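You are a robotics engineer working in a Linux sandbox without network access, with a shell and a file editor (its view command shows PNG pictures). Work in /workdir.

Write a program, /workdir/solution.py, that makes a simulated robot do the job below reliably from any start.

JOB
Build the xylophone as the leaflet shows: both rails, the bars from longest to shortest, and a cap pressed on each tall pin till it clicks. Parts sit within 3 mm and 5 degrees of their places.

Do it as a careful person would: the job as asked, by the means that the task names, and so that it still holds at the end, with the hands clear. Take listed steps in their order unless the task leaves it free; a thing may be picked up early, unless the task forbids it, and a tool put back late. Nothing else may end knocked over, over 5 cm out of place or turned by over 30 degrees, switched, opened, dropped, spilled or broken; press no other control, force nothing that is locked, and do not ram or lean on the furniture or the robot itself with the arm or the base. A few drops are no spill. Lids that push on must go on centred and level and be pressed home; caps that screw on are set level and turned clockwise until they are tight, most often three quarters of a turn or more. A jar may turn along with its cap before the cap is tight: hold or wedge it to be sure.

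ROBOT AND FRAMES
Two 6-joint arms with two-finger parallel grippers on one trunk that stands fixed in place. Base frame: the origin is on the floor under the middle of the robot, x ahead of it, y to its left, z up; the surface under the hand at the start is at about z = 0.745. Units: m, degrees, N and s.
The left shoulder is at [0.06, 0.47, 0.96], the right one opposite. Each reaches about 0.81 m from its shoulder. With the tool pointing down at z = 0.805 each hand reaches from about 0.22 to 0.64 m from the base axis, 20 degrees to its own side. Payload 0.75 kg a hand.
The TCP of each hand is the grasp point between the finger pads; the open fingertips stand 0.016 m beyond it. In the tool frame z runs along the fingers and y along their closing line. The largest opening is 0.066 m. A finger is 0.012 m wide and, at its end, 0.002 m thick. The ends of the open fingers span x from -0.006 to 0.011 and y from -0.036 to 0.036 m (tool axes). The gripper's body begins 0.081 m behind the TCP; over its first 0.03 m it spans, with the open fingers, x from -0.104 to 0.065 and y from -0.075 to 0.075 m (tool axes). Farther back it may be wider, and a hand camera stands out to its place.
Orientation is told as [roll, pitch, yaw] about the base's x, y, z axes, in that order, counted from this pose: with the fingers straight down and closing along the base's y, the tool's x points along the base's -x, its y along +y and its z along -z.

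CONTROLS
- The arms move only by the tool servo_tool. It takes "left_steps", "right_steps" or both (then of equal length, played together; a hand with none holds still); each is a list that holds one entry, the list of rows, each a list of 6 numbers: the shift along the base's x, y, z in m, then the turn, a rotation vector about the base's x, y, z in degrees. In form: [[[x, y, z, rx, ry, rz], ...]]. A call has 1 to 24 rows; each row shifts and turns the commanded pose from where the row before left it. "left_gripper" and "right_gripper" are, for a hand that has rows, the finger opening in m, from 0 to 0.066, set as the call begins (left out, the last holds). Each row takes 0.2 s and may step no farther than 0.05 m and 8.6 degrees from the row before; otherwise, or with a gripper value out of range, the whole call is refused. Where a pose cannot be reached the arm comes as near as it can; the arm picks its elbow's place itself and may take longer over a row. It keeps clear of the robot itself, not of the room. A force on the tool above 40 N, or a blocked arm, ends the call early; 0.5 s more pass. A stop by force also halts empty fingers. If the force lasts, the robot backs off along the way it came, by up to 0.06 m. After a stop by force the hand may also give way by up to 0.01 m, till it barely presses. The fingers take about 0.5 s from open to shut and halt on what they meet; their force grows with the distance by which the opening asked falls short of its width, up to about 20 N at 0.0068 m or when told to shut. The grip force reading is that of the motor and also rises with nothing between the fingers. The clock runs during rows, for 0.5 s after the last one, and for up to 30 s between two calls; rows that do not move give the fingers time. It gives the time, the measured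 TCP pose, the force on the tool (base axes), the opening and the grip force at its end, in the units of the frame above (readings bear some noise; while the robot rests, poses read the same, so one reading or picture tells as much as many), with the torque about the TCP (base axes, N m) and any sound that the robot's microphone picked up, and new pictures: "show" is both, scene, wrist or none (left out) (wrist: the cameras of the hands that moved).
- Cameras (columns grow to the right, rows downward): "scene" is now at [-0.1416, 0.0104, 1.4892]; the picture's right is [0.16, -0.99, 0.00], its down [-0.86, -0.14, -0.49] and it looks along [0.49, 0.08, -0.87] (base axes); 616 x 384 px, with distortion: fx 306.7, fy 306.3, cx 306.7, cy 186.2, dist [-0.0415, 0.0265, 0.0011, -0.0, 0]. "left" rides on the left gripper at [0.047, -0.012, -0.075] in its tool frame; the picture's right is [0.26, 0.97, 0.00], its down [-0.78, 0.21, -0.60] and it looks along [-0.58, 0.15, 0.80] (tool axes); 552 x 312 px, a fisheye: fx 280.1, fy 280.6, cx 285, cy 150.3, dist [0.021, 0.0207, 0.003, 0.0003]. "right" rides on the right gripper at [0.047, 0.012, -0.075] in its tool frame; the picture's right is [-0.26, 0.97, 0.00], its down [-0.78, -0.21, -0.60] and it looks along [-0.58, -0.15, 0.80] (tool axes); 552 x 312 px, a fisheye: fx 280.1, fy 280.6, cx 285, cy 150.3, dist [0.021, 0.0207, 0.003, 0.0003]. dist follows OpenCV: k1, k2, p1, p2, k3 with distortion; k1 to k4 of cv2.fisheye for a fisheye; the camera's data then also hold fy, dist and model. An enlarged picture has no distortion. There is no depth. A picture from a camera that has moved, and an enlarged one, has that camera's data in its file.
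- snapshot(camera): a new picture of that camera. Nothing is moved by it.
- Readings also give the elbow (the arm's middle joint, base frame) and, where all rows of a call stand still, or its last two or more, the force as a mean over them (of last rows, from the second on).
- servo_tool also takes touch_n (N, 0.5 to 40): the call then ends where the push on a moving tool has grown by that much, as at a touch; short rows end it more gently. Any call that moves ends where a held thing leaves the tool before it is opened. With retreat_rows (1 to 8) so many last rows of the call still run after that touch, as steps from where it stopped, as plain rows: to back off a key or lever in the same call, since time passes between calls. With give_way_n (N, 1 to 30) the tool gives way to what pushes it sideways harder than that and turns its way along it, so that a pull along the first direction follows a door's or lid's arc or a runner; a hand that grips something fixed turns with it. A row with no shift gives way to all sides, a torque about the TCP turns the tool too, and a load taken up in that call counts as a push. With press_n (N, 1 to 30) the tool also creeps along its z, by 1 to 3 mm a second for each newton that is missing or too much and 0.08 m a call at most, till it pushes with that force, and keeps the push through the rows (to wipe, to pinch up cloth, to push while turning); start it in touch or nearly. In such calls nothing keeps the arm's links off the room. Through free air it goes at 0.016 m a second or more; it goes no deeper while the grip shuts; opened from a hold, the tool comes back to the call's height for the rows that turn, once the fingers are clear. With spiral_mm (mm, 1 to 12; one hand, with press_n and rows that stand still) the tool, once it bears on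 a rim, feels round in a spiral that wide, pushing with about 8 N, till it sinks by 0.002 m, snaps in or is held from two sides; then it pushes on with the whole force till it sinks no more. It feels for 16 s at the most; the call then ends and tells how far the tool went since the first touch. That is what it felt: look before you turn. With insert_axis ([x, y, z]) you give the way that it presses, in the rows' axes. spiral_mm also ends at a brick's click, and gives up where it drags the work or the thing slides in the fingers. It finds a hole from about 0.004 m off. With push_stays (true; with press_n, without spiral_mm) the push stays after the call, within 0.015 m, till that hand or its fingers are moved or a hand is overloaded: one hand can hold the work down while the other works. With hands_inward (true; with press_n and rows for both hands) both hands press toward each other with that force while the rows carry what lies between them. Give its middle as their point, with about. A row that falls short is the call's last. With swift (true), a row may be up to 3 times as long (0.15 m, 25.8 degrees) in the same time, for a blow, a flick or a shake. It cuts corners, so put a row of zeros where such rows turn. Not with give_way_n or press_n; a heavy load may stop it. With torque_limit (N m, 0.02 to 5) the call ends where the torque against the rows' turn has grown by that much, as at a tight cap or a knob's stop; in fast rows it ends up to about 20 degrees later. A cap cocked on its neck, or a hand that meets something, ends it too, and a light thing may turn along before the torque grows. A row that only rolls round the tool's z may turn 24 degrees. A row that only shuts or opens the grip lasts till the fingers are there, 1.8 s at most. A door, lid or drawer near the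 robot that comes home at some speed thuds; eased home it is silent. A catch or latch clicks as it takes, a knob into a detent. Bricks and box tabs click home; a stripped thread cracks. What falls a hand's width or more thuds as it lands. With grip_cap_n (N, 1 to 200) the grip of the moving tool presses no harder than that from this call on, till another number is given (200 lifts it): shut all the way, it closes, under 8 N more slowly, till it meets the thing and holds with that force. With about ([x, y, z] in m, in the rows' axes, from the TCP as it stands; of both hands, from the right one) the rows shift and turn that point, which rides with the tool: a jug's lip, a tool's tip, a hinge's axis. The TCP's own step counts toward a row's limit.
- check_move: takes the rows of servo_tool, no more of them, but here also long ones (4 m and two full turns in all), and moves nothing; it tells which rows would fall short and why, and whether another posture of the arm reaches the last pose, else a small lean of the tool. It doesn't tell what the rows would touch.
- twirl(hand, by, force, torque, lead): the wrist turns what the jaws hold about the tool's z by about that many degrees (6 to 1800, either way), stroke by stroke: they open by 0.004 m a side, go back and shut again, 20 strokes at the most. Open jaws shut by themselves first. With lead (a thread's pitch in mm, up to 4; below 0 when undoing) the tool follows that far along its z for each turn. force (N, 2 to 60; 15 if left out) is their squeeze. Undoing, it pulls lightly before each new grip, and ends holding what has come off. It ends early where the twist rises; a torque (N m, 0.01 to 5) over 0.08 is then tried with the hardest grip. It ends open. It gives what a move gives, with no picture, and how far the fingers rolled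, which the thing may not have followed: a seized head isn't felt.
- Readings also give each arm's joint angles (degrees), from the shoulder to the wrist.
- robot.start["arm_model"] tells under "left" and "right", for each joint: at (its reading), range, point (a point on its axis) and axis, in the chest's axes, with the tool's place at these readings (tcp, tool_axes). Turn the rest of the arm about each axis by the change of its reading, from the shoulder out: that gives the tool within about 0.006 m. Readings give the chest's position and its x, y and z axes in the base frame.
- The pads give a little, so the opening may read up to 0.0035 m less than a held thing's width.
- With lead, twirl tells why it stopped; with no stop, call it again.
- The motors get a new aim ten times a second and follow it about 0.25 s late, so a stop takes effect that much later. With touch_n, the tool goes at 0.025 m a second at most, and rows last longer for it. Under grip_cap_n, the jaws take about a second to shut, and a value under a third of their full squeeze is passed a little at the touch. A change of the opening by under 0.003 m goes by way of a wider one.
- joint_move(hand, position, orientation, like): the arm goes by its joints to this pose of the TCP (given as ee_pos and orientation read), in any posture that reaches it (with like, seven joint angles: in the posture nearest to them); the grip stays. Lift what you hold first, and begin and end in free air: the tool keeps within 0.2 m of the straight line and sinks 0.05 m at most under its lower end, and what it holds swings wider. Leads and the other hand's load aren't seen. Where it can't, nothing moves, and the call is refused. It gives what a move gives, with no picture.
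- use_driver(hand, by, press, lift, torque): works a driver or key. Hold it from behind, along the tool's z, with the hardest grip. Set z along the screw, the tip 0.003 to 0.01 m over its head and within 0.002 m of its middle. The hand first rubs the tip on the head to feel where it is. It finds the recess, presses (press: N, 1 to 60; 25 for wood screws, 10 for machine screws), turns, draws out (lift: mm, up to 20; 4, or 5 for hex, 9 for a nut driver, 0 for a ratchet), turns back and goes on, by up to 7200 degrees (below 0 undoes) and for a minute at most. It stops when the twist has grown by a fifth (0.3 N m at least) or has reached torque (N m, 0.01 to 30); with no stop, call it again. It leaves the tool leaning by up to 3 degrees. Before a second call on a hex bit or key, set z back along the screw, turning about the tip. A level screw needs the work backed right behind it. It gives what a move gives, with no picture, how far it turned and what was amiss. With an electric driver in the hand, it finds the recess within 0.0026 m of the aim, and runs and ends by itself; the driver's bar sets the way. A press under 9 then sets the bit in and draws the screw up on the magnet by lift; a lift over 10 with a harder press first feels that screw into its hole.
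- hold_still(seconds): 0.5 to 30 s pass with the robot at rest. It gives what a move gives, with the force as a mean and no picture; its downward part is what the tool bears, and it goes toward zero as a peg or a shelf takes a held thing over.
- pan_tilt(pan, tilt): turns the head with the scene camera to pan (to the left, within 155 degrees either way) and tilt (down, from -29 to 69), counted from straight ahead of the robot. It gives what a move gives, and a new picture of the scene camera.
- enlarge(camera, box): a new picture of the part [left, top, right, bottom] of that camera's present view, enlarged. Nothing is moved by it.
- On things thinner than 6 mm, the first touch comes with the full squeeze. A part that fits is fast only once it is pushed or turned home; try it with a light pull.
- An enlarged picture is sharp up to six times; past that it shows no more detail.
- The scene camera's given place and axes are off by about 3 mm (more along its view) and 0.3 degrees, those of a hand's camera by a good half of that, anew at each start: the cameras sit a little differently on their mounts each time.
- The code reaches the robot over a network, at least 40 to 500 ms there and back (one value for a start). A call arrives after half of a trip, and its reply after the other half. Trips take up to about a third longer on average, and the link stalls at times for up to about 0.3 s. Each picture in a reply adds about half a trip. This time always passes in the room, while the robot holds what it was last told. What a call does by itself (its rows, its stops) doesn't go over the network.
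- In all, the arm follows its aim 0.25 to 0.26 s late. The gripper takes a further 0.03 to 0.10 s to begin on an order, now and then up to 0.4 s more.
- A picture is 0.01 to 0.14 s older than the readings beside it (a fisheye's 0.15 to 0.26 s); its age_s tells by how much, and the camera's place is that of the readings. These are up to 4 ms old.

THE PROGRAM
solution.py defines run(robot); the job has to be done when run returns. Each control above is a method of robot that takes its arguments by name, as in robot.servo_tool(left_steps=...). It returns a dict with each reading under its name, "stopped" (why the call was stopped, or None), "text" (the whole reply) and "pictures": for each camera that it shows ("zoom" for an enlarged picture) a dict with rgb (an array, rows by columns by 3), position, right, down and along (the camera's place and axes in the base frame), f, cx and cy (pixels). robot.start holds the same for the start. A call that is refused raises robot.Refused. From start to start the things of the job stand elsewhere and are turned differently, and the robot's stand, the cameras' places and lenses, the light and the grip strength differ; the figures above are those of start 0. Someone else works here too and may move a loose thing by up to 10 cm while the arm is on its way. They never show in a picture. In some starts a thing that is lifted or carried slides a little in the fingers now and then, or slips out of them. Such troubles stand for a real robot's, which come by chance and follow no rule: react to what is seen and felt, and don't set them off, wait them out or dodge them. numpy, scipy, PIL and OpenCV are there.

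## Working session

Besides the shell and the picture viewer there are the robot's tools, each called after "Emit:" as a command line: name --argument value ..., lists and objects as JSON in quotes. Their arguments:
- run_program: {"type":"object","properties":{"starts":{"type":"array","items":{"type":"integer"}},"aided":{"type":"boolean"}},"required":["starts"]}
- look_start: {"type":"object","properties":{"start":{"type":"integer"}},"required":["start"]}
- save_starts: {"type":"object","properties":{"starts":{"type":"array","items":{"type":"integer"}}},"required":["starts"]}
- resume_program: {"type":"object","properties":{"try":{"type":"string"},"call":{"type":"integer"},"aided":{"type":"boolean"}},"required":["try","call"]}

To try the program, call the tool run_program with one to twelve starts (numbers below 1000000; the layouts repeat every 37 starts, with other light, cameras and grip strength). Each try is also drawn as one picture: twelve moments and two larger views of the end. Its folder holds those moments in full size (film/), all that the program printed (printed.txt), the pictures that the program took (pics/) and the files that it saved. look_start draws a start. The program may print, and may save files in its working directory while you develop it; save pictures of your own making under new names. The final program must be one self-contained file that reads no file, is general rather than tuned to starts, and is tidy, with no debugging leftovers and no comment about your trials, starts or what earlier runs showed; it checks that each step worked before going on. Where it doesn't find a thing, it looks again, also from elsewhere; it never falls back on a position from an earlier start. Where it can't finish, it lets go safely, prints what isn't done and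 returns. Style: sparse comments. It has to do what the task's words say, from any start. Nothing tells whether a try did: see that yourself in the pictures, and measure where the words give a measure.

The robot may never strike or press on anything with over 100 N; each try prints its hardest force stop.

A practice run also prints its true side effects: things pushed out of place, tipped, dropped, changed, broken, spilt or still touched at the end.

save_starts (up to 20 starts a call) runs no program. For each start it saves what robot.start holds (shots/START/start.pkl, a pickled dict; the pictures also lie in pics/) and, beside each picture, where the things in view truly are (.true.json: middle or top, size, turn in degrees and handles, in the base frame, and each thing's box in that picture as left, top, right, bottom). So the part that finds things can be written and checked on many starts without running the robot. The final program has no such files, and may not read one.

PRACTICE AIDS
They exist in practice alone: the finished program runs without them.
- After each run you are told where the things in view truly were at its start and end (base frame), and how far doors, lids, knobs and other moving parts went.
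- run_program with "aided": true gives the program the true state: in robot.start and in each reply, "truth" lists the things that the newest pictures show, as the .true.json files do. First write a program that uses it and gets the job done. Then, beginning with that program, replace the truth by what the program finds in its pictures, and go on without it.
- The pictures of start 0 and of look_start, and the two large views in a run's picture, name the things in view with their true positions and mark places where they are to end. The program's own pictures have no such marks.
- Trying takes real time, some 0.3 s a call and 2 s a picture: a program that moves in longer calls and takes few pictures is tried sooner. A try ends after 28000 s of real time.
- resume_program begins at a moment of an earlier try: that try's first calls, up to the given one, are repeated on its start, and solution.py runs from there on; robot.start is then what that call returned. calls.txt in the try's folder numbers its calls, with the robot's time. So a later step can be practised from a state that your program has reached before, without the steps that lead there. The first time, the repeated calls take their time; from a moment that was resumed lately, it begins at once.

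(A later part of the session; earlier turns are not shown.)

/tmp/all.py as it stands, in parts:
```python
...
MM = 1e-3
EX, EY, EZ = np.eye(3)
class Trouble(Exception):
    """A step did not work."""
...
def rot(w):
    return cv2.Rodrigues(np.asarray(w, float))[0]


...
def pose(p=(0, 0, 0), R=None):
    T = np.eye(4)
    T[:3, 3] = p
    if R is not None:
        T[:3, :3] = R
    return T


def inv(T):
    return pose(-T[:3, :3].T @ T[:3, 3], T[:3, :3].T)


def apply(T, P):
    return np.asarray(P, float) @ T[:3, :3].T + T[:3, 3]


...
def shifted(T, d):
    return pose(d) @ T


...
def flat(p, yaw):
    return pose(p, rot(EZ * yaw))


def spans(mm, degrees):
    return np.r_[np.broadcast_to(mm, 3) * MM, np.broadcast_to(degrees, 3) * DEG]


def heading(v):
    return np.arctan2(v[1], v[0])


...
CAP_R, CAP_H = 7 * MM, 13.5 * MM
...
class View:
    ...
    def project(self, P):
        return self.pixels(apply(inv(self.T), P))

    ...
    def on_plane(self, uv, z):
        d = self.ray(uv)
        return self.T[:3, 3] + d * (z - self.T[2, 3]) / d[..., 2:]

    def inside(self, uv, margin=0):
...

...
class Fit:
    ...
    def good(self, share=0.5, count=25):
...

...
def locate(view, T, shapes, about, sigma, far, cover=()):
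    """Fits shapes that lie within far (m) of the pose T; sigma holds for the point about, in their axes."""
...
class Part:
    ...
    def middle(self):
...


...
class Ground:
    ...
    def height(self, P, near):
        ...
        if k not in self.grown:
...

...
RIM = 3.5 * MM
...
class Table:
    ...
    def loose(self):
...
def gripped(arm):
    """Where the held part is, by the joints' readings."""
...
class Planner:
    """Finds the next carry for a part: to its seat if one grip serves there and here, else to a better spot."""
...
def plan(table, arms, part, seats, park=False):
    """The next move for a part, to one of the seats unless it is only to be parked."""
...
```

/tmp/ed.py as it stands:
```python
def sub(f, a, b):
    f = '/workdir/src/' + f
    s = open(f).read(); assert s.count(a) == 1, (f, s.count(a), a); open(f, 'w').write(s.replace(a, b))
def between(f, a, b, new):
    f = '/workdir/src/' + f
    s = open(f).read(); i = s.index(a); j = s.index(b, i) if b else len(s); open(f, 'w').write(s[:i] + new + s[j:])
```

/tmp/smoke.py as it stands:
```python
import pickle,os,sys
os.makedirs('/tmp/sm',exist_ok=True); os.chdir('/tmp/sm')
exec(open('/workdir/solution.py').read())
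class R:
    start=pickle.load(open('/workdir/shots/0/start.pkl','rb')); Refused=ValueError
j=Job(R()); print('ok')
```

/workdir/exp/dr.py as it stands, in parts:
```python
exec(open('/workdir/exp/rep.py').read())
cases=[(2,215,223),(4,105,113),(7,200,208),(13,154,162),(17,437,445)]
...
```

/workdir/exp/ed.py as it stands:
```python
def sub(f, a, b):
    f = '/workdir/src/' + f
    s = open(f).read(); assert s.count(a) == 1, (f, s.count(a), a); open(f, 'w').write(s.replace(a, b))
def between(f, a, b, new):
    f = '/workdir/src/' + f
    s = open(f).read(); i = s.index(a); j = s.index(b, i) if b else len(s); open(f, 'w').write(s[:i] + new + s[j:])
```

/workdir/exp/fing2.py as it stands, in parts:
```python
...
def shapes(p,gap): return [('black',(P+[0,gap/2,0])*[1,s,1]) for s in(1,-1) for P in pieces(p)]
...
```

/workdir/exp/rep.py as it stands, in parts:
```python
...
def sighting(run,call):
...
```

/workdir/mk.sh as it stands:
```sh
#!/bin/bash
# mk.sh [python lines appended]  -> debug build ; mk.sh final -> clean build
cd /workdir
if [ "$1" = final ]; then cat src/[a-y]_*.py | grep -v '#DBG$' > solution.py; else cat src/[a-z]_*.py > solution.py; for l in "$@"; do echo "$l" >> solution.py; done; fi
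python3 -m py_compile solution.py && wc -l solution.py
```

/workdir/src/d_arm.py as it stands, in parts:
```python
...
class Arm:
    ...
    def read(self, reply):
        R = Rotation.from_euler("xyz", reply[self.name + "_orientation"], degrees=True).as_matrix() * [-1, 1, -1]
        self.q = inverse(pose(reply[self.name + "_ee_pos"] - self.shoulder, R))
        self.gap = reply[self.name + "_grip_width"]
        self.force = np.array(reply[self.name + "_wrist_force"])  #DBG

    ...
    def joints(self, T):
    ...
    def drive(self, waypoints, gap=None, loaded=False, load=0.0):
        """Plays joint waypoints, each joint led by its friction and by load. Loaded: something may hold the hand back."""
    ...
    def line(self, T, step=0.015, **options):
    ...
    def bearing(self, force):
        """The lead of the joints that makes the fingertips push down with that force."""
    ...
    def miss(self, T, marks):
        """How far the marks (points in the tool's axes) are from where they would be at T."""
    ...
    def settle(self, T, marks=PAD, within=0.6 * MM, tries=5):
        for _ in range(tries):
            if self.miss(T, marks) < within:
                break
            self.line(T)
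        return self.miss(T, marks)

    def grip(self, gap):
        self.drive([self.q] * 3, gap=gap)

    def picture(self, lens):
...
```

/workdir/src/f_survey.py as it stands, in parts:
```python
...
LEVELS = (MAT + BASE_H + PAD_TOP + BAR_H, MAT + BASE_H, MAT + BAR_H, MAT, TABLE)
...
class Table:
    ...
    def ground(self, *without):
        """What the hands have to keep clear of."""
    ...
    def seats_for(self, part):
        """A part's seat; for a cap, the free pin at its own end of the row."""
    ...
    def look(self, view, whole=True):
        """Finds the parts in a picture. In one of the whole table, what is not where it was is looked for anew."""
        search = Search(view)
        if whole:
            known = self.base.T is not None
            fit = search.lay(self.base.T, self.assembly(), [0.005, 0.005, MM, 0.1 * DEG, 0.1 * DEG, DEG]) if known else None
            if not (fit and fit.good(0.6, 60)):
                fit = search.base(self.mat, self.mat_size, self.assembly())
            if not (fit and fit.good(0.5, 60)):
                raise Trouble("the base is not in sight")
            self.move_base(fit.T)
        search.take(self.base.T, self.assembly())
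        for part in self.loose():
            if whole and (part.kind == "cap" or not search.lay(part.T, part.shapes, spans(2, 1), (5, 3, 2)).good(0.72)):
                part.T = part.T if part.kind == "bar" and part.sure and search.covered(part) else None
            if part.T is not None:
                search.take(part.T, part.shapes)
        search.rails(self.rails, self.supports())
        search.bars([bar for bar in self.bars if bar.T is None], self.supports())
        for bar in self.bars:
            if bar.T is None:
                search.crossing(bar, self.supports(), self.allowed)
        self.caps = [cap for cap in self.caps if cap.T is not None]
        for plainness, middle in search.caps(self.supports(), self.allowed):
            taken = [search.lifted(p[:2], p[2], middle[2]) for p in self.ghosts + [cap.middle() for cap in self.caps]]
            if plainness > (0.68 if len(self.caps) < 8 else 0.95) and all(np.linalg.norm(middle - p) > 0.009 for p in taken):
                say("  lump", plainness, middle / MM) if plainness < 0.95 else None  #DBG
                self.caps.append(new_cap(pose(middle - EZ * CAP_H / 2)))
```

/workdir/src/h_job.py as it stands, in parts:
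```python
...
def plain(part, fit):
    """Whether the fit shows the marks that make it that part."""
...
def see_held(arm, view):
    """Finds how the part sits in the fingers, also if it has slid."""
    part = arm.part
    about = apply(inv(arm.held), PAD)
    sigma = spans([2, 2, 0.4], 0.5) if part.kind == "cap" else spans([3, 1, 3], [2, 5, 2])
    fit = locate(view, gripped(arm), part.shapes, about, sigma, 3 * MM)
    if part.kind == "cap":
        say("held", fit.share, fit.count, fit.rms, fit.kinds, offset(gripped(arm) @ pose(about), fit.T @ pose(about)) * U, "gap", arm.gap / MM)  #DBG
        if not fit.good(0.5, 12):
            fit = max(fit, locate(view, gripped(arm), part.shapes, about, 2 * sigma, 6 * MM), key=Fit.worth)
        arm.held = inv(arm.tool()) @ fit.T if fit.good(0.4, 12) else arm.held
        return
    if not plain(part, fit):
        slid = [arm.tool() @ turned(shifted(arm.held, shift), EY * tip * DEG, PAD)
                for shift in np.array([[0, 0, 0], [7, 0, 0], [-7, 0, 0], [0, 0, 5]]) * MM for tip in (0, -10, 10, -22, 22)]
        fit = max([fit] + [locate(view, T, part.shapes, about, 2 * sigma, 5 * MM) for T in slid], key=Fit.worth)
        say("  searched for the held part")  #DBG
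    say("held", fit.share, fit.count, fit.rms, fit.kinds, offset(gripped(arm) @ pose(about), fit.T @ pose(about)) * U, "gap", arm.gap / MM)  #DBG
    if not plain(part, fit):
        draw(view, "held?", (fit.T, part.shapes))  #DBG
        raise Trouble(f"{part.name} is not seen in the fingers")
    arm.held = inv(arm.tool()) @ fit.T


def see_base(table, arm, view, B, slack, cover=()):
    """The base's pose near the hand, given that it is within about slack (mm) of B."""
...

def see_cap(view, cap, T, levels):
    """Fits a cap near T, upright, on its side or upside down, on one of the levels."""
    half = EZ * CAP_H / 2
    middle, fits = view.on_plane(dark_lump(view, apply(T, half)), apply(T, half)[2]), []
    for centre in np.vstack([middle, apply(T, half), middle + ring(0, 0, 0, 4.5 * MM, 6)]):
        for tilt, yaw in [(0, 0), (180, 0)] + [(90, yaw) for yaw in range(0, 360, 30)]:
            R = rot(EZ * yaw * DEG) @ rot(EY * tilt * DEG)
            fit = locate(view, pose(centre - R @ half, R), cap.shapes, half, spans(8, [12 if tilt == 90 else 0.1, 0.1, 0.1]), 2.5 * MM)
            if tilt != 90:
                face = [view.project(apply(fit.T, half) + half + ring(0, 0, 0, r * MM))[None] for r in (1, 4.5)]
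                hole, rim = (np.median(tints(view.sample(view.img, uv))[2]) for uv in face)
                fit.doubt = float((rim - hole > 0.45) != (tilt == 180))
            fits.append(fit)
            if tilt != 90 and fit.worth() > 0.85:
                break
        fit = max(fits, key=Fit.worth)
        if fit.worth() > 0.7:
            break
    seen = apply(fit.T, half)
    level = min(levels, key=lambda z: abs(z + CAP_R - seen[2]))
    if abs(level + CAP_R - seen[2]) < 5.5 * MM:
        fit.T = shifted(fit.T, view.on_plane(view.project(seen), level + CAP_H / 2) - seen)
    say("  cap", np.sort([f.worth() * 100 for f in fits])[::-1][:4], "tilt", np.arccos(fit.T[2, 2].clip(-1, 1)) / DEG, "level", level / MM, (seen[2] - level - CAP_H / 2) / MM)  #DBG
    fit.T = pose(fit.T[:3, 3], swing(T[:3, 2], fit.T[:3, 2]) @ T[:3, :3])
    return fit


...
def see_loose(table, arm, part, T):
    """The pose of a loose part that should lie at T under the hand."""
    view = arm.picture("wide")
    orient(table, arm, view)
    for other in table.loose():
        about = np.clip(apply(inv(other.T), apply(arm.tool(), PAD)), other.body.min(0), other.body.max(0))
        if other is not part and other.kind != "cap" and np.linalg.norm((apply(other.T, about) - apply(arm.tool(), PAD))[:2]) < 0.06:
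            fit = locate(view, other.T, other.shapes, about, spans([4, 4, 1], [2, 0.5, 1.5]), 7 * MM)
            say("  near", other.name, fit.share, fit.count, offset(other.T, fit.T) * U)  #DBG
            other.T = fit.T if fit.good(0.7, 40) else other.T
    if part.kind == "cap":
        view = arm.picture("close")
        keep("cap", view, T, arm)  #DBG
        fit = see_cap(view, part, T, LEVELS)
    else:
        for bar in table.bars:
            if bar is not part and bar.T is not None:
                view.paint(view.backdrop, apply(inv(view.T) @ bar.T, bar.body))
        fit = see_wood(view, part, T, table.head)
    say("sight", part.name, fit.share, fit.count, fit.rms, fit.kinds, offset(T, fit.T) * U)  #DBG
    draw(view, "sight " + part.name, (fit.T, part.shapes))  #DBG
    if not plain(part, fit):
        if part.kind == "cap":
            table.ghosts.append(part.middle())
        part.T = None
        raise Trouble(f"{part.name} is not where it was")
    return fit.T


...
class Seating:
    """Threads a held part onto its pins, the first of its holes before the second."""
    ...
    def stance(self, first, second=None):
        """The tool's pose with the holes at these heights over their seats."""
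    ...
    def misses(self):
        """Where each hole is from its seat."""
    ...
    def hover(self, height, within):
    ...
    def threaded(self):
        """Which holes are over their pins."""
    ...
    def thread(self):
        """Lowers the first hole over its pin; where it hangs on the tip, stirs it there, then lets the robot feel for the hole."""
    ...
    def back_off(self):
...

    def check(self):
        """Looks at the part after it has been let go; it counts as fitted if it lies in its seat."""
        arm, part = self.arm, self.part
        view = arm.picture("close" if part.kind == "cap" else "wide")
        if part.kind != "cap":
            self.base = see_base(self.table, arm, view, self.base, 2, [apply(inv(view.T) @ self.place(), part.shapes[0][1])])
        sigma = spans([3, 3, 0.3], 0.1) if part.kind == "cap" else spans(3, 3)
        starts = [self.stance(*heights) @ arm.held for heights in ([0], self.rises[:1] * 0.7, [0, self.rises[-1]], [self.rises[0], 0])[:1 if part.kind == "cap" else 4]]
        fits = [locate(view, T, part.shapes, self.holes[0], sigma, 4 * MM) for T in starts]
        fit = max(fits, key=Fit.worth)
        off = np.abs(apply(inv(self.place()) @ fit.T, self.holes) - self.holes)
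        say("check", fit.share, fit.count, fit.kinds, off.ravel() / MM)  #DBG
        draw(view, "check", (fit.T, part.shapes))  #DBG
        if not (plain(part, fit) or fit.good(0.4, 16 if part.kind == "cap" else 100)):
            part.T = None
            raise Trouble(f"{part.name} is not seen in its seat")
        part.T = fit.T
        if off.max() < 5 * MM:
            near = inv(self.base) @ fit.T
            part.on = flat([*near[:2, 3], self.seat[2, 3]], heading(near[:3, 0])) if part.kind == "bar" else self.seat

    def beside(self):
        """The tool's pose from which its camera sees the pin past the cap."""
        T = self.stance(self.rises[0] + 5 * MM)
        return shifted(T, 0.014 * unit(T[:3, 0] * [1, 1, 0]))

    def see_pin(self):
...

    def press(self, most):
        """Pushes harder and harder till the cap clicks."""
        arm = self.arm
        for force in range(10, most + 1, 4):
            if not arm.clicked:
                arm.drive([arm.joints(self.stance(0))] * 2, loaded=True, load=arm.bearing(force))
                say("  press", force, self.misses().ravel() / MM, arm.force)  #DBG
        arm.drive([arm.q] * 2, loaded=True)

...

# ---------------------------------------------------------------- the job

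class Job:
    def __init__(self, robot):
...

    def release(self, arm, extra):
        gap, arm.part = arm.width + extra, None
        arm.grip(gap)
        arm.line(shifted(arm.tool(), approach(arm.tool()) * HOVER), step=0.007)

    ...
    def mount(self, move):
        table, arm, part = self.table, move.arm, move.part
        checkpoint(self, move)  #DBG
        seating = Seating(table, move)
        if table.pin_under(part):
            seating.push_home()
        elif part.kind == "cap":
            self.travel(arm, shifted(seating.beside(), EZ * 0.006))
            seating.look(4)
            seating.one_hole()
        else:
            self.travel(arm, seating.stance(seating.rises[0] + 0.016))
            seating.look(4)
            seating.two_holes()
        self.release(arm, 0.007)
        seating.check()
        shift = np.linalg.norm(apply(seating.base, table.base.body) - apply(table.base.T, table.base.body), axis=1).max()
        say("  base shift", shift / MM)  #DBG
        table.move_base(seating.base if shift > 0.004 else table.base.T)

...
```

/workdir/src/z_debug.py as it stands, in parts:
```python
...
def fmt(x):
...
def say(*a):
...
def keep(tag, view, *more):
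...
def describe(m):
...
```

```bash
cd /workdir; cat > /tmp/e.py <<'E'
exec(open('/workdir/exp/ed.py').read())
F='f_survey.py'; H='h_job.py'; A='d_arm.py'
sub(F,'if plainness > (0.68 if len(self.caps) < 8 else 0.95) and','if plainness > (0.95 if len(self.caps) > 7 else 0.68 if whole else 0.88) and')
sub(H,'def see_cap(view, cap, T, levels):','def see_cap(view, cap, T, ground):')
sub(H,'"""Fits a cap near T, upright, on its side or upside down, on one of the levels."""','"""Fits a cap near T, upright, on its side or upside down, and sets it on the ground there."""')
between(H,'    level = min(levels, key=lambda z: abs(z + CAP_R - seen[2]))','    say("  cap"','''    places = [view.on_plane(view.project(seen), level + CAP_H / 2) for level in LEVELS]
    place = min(places, key=lambda p: abs(p[2] - seen[2]) + 0.007 * (abs(ground.height(p, 0.004) + CAP_H / 2 - p[2]) > 0.003))
    if abs(place[2] - seen[2]) < 9 * MM:
        fit.T = shifted(fit.T, place - seen)
''')
sub(H,'"level", level / MM, (seen[2] - level - CAP_H / 2) / MM)','"level", (place[2] - CAP_H / 2) / MM, (seen[2] - place[2]) / MM)')
sub(H,'''        view = arm.picture("close")
        keep("cap", view, T, arm)  #DBG
        fit = see_cap(view, part, T, LEVELS)''','''        close = arm.picture("close")
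        view = close if close.inside(close.project(part.middle()), 90) else view
        keep("cap", view, T, arm)  #DBG
        fit = see_cap(view, part, T, table.ground(part))''')
sub(H,'''        if part.kind == "cap":
            table.ghosts''','''        if part.kind == "cap" and not part.looks:
            table.ghosts''')
between(H,'    def check(self):','    def beside(self):','''    def check(self):
        """Looks at a rail or bar after it has been let go; it counts as fitted if it lies in its seat."""
        arm, part = self.arm, self.part
        view = arm.picture("wide")
        self.base = see_base(self.table, arm, view, self.base, 2, [apply(inv(view.T) @ self.place(), part.shapes[0][1])])
        starts = [self.stance(*heights) @ arm.held for heights in ([0], self.rises[:1] * 0.7, [0, self.rises[1]], [self.rises[0], 0])]
        fit = max((locate(view, T, part.shapes, self.holes[0], spans(3, 3), 4 * MM) for T in starts), key=Fit.worth)
        off = np.abs(apply(inv(self.place()) @ fit.T, self.holes) - self.holes)
        say("check", fit.share, fit.count, fit.kinds, off.ravel() / MM)  #DBG
        draw(view, "check", (fit.T, part.shapes))  #DBG
        if not (plain(part, fit) or fit.good(0.4, 100)):
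            part.T = None
            raise Trouble(f"{part.name} is not seen in its seat")
        part.T = fit.T
        if off.max() < 5 * MM:
            near = inv(self.base) @ fit.T
            part.on = flat([*near[:2, 3], self.seat[2, 3]], heading(near[:3, 0])) if part.kind == "bar" else self.seat

''')
between(H,'    def press(self, most):','\n\n# ---------------------------------------------------------------- the job','''    def press(self):
        """Pushes harder and harder till the cap clicks."""
        arm = self.arm
        for force in (10, 14, 18, 22, 26):
            if not arm.clicked:
                arm.drive([arm.joints(self.stance(0))] * 2, loaded=True, load=arm.bearing(force))
                say("  press", force, self.misses().ravel() / MM, arm.force)  #DBG
        if not arm.clicked:
            draw(arm.picture("close"), "no click", (gripped(arm), self.part.shapes))  #DBG
            self.back_off()
            raise Trouble("a cap does not click home")

    def push_home(self):
        """Presses a cap that was found standing on its pin."""
        T = gripped(self.arm)
        self.seat = pose(self.seat[:3, 3], (inv(self.base) @ T)[:3, :3])
        self.base = shifted(self.base, (T - self.place())[:3, 3] * [1, 1, 0])
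        self.press()

    def one_hole(self):
        arm, rise = self.arm, self.rises[0]
        for _ in range(4):
            self.see_pin()
            self.hover(rise + 4 * MM, 0.9 * MM)
            self.hover(rise + 3 * MM, 0.7 * MM)
            self.thread()
            if self.threaded()[0] or arm.clicked:
                return self.press()
            self.back_off()
            arm.line(self.beside())
            self.look(2)
        raise Trouble("a cap does not go onto its pin")
''')
sub(H,'''    def release(self, arm, extra):
        gap, arm.part = arm.width + extra, None
        arm.grip(gap)''','''    def release(self, arm, extra, force=0):
        gap, arm.part = arm.width + extra, None
        arm.grip(gap, force)''')
sub(H,'''        seating = Seating(table, move)
''','''        seating, arm.clicked = Seating(table, move), False
''')
sub(H,'''        self.release(arm, 0.007)
        seating.check()
''','''        if part.kind == "cap":
            # Still bearing down, so that the fingers do not pull it off again.
            self.release(arm, 0.007, force=4)
            part.T, part.on = seating.place(), seating.seat if arm.clicked else None
        else:
            self.release(arm, 0.007)
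            seating.check()
''')
sub(A,'''    def grip(self, gap):
        self.drive([self.q] * 3, gap=gap)''','''    def grip(self, gap, force=0):
        self.drive([self.q] * 3, gap=gap, loaded=force > 0, load=self.bearing(force))''')
sub(A,'''reply[self.name + "_wrist_force"])  #DBG''','''reply[self.name + "_wrist_force"])''')
sub(A,'''            if self.miss(T, marks) < within:
                break''','''            if self.miss(T, marks) < within or self.force[2] > 15:
                break''')
E
python3 /tmp/e.py; cat > /tmp/t.py <<'E'
exec(open('/workdir/exp/rep.py').read())
draw=lambda *a: None; say=lambda *a: print(*map(fmt,a)); keep=draw
for call in (360,366,667,670):
    try:
        job,arm,part=sighting('runs/032_start47',call); T=see_loose(job.table,arm,part,part.T); print(call,fmt(apply(T,EZ*CAP_H/2)*1000),fmt(T[:3,2]))
    except Exception as e: print(call,repr(e))
part.T=pose([0.307,-0.345+0.0068,0.752],rot(EX*np.pi/2)); job.table.caps=[c for c in job.table.caps if c.T is not None or c is part]
m=plan(job.table,job.arms,part,job.table.seats_for(part)); print(describe(m))
E
python3 /tmp/t.py; awk '$1=="drive" && $4==0 {print $NF}' runs/032_*/lead.txt | sort -n | awk '{a[NR]=$1} END{print a[1],a[int(NR*.5)],a[int(NR*.99)],a[int(NR*.998)],a[NR]}'
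```

```text
orient 0.71 82 [-2.4 0.1 1.4 0.1 0.8 0.3] True
  cap [91.6 84.6 77.1 64.2] tilt 90.00 level 745.00 6.26
sight a cap 0.97 34 0.48 bla:0.97 [6.4 3.1 -4.5 90.0 0.1 0.0]
360 [309.8 -348.6 751.8] [0.0 -1.0 -0.0]
orient 0.65 117 [0.4 -1.4 0.7 -0.6 0.3 -0.1] True
  cap [60.9 49.8 47.7 47.1] tilt 90.00 level 756.00 2.93
sight a cap 0.68 19 0.64 bla:0.68 [-1.8 10.1 21.6 87.9 15.5 0.0]
366 [306.2 -363.6 762.8] [1.0 -0.0 -0.0]
orient 0.82 54 [-2.5 0.1 0.4 0.2 0.1 0.2] False
  cap [89.2 76.8 73.9 72.9] tilt 90.00 level 745.00 6.81
sight a cap 0.94 34 0.47 bla:0.94 [7.1 2.0 -4.5 90.0 -0.5 0.0]
667 [310.5 -349.7 751.8] [-0.0 -1.0 -0.0]
orient 0.56 67 [-1.1 1.1 -0.7 -0.4 -0.0 0.0] True
  cap [53.2 47.6 46.2 46.0] tilt 90.00 level 756.00 0.66
sight a cap 0.58 15 0.56 bla:0.58 [0.0 5.9 21.4 119.6 -0.8 0.0]
670 [310.5 -361.2 762.8] [0.9 0.5 -0.0]
-8.80 1.20 5.40 7.40 27.90Traceback (most recent call last):
  File "/tmp/t.py", line 8, in <module>
    m=plan(job.table,job.arms,part,job.table.seats_for(part)); print(describe(m))
                                                                     ~~~~~~~~^^^
  File "<string>", line 27, in describe
AttributeError: 'NoneType' object has no attribute 'grip'
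```

```bash
cd /workdir; cat > /tmp/t.py <<'E'
exec(open('/workdir/exp/rep.py').read())
draw=lambda *a: None; say=lambda *a: print(*map(fmt,a)); keep=draw
for call in (360,667):
  job,arm,part=sighting('runs/032_start47',call); tb=job.table
  print('mat edge',apply(tb.mat,[[-tb.mat_size[0]/2-RIM,-tb.mat_size[1]/2-RIM,0]])*1000, [fmt(c.T[:3,3]*1000) for c in tb.loose()])
  for y in (-0.345,-0.347,-0.349):
    part.T=pose([0.307,y+0.0068,0.752],rot(EX*np.pi/2))
    P=Planner(tb,job.arms,part); print(y,{a.name:(len(h[0]),h[1][:3]) for a,h in P.here.items()})
    t=time.time(); m=plan(tb,job.arms,part,tb.seats_for(part)); print('   ',m and describe(m),time.time()-t)
E
python3 /tmp/t.py
```

```text
mat edge [[ 290.02 -342.93  756.  ]] ['[397.9 497.7 745.2]', '[664.8 431.7 745.2]', '[411.1 -290.0 756.2]', '[535.5 -324.0 756.3]', '[309.8 -272.0 756.2]', '[364.9 108.8 756.2]', '[327.6 204.6 756.2]', '[303.4 -345.0 756.2]']
-0.345 {'right': (2, array([14.18, 22.94]))}
    None 13.459449052810669
-0.347 {'right': (2, array([ 5.67, 14.44]))}
    right from 0.307,-0.340,0.752 t90 to 0.37,0.06,30 u-5 z9 l42 c6 gap26 call0 t0 13.371602296829224
-0.349 {'right': (28, array([ 4.17, 10.  , 10.  ]))}
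    right from 0.307,-0.342,0.752 t90 to 0.37,0.06,30 u-5 z9 l42 c4 gap26 call0 t0 13.693907976150513
mat edge [[ 290.02 -342.93  756.  ]] ['[303.4 -344.9 756.2]']
-0.345 {'right': (2, array([16.67, 22.94]))}
    None 10.203604936599731
-0.347 {'right': (2, array([ 8.18, 14.44]))}
    right from 0.307,-0.347,0.745 t0 to 0.37,0.06,0 u-4 z10 l28 c13 gap23 call0 t0 10.43088698387146
-0.349 {'right': (28, array([ 6.69, 10.  , 10.  ]))}
    right from 0.307,-0.342,0.752 t90 to 0.37,0.06,11 u-5 z9 l42 c7 gap26 call0 t0 9.17186164855957
```

```bash
cd /workdir; ./mk.sh 'dropper(dict(rail=.25,bar=.33,cap=.15))'; python3 /tmp/smoke.py
```

```text
2181 solution.py
ok
```

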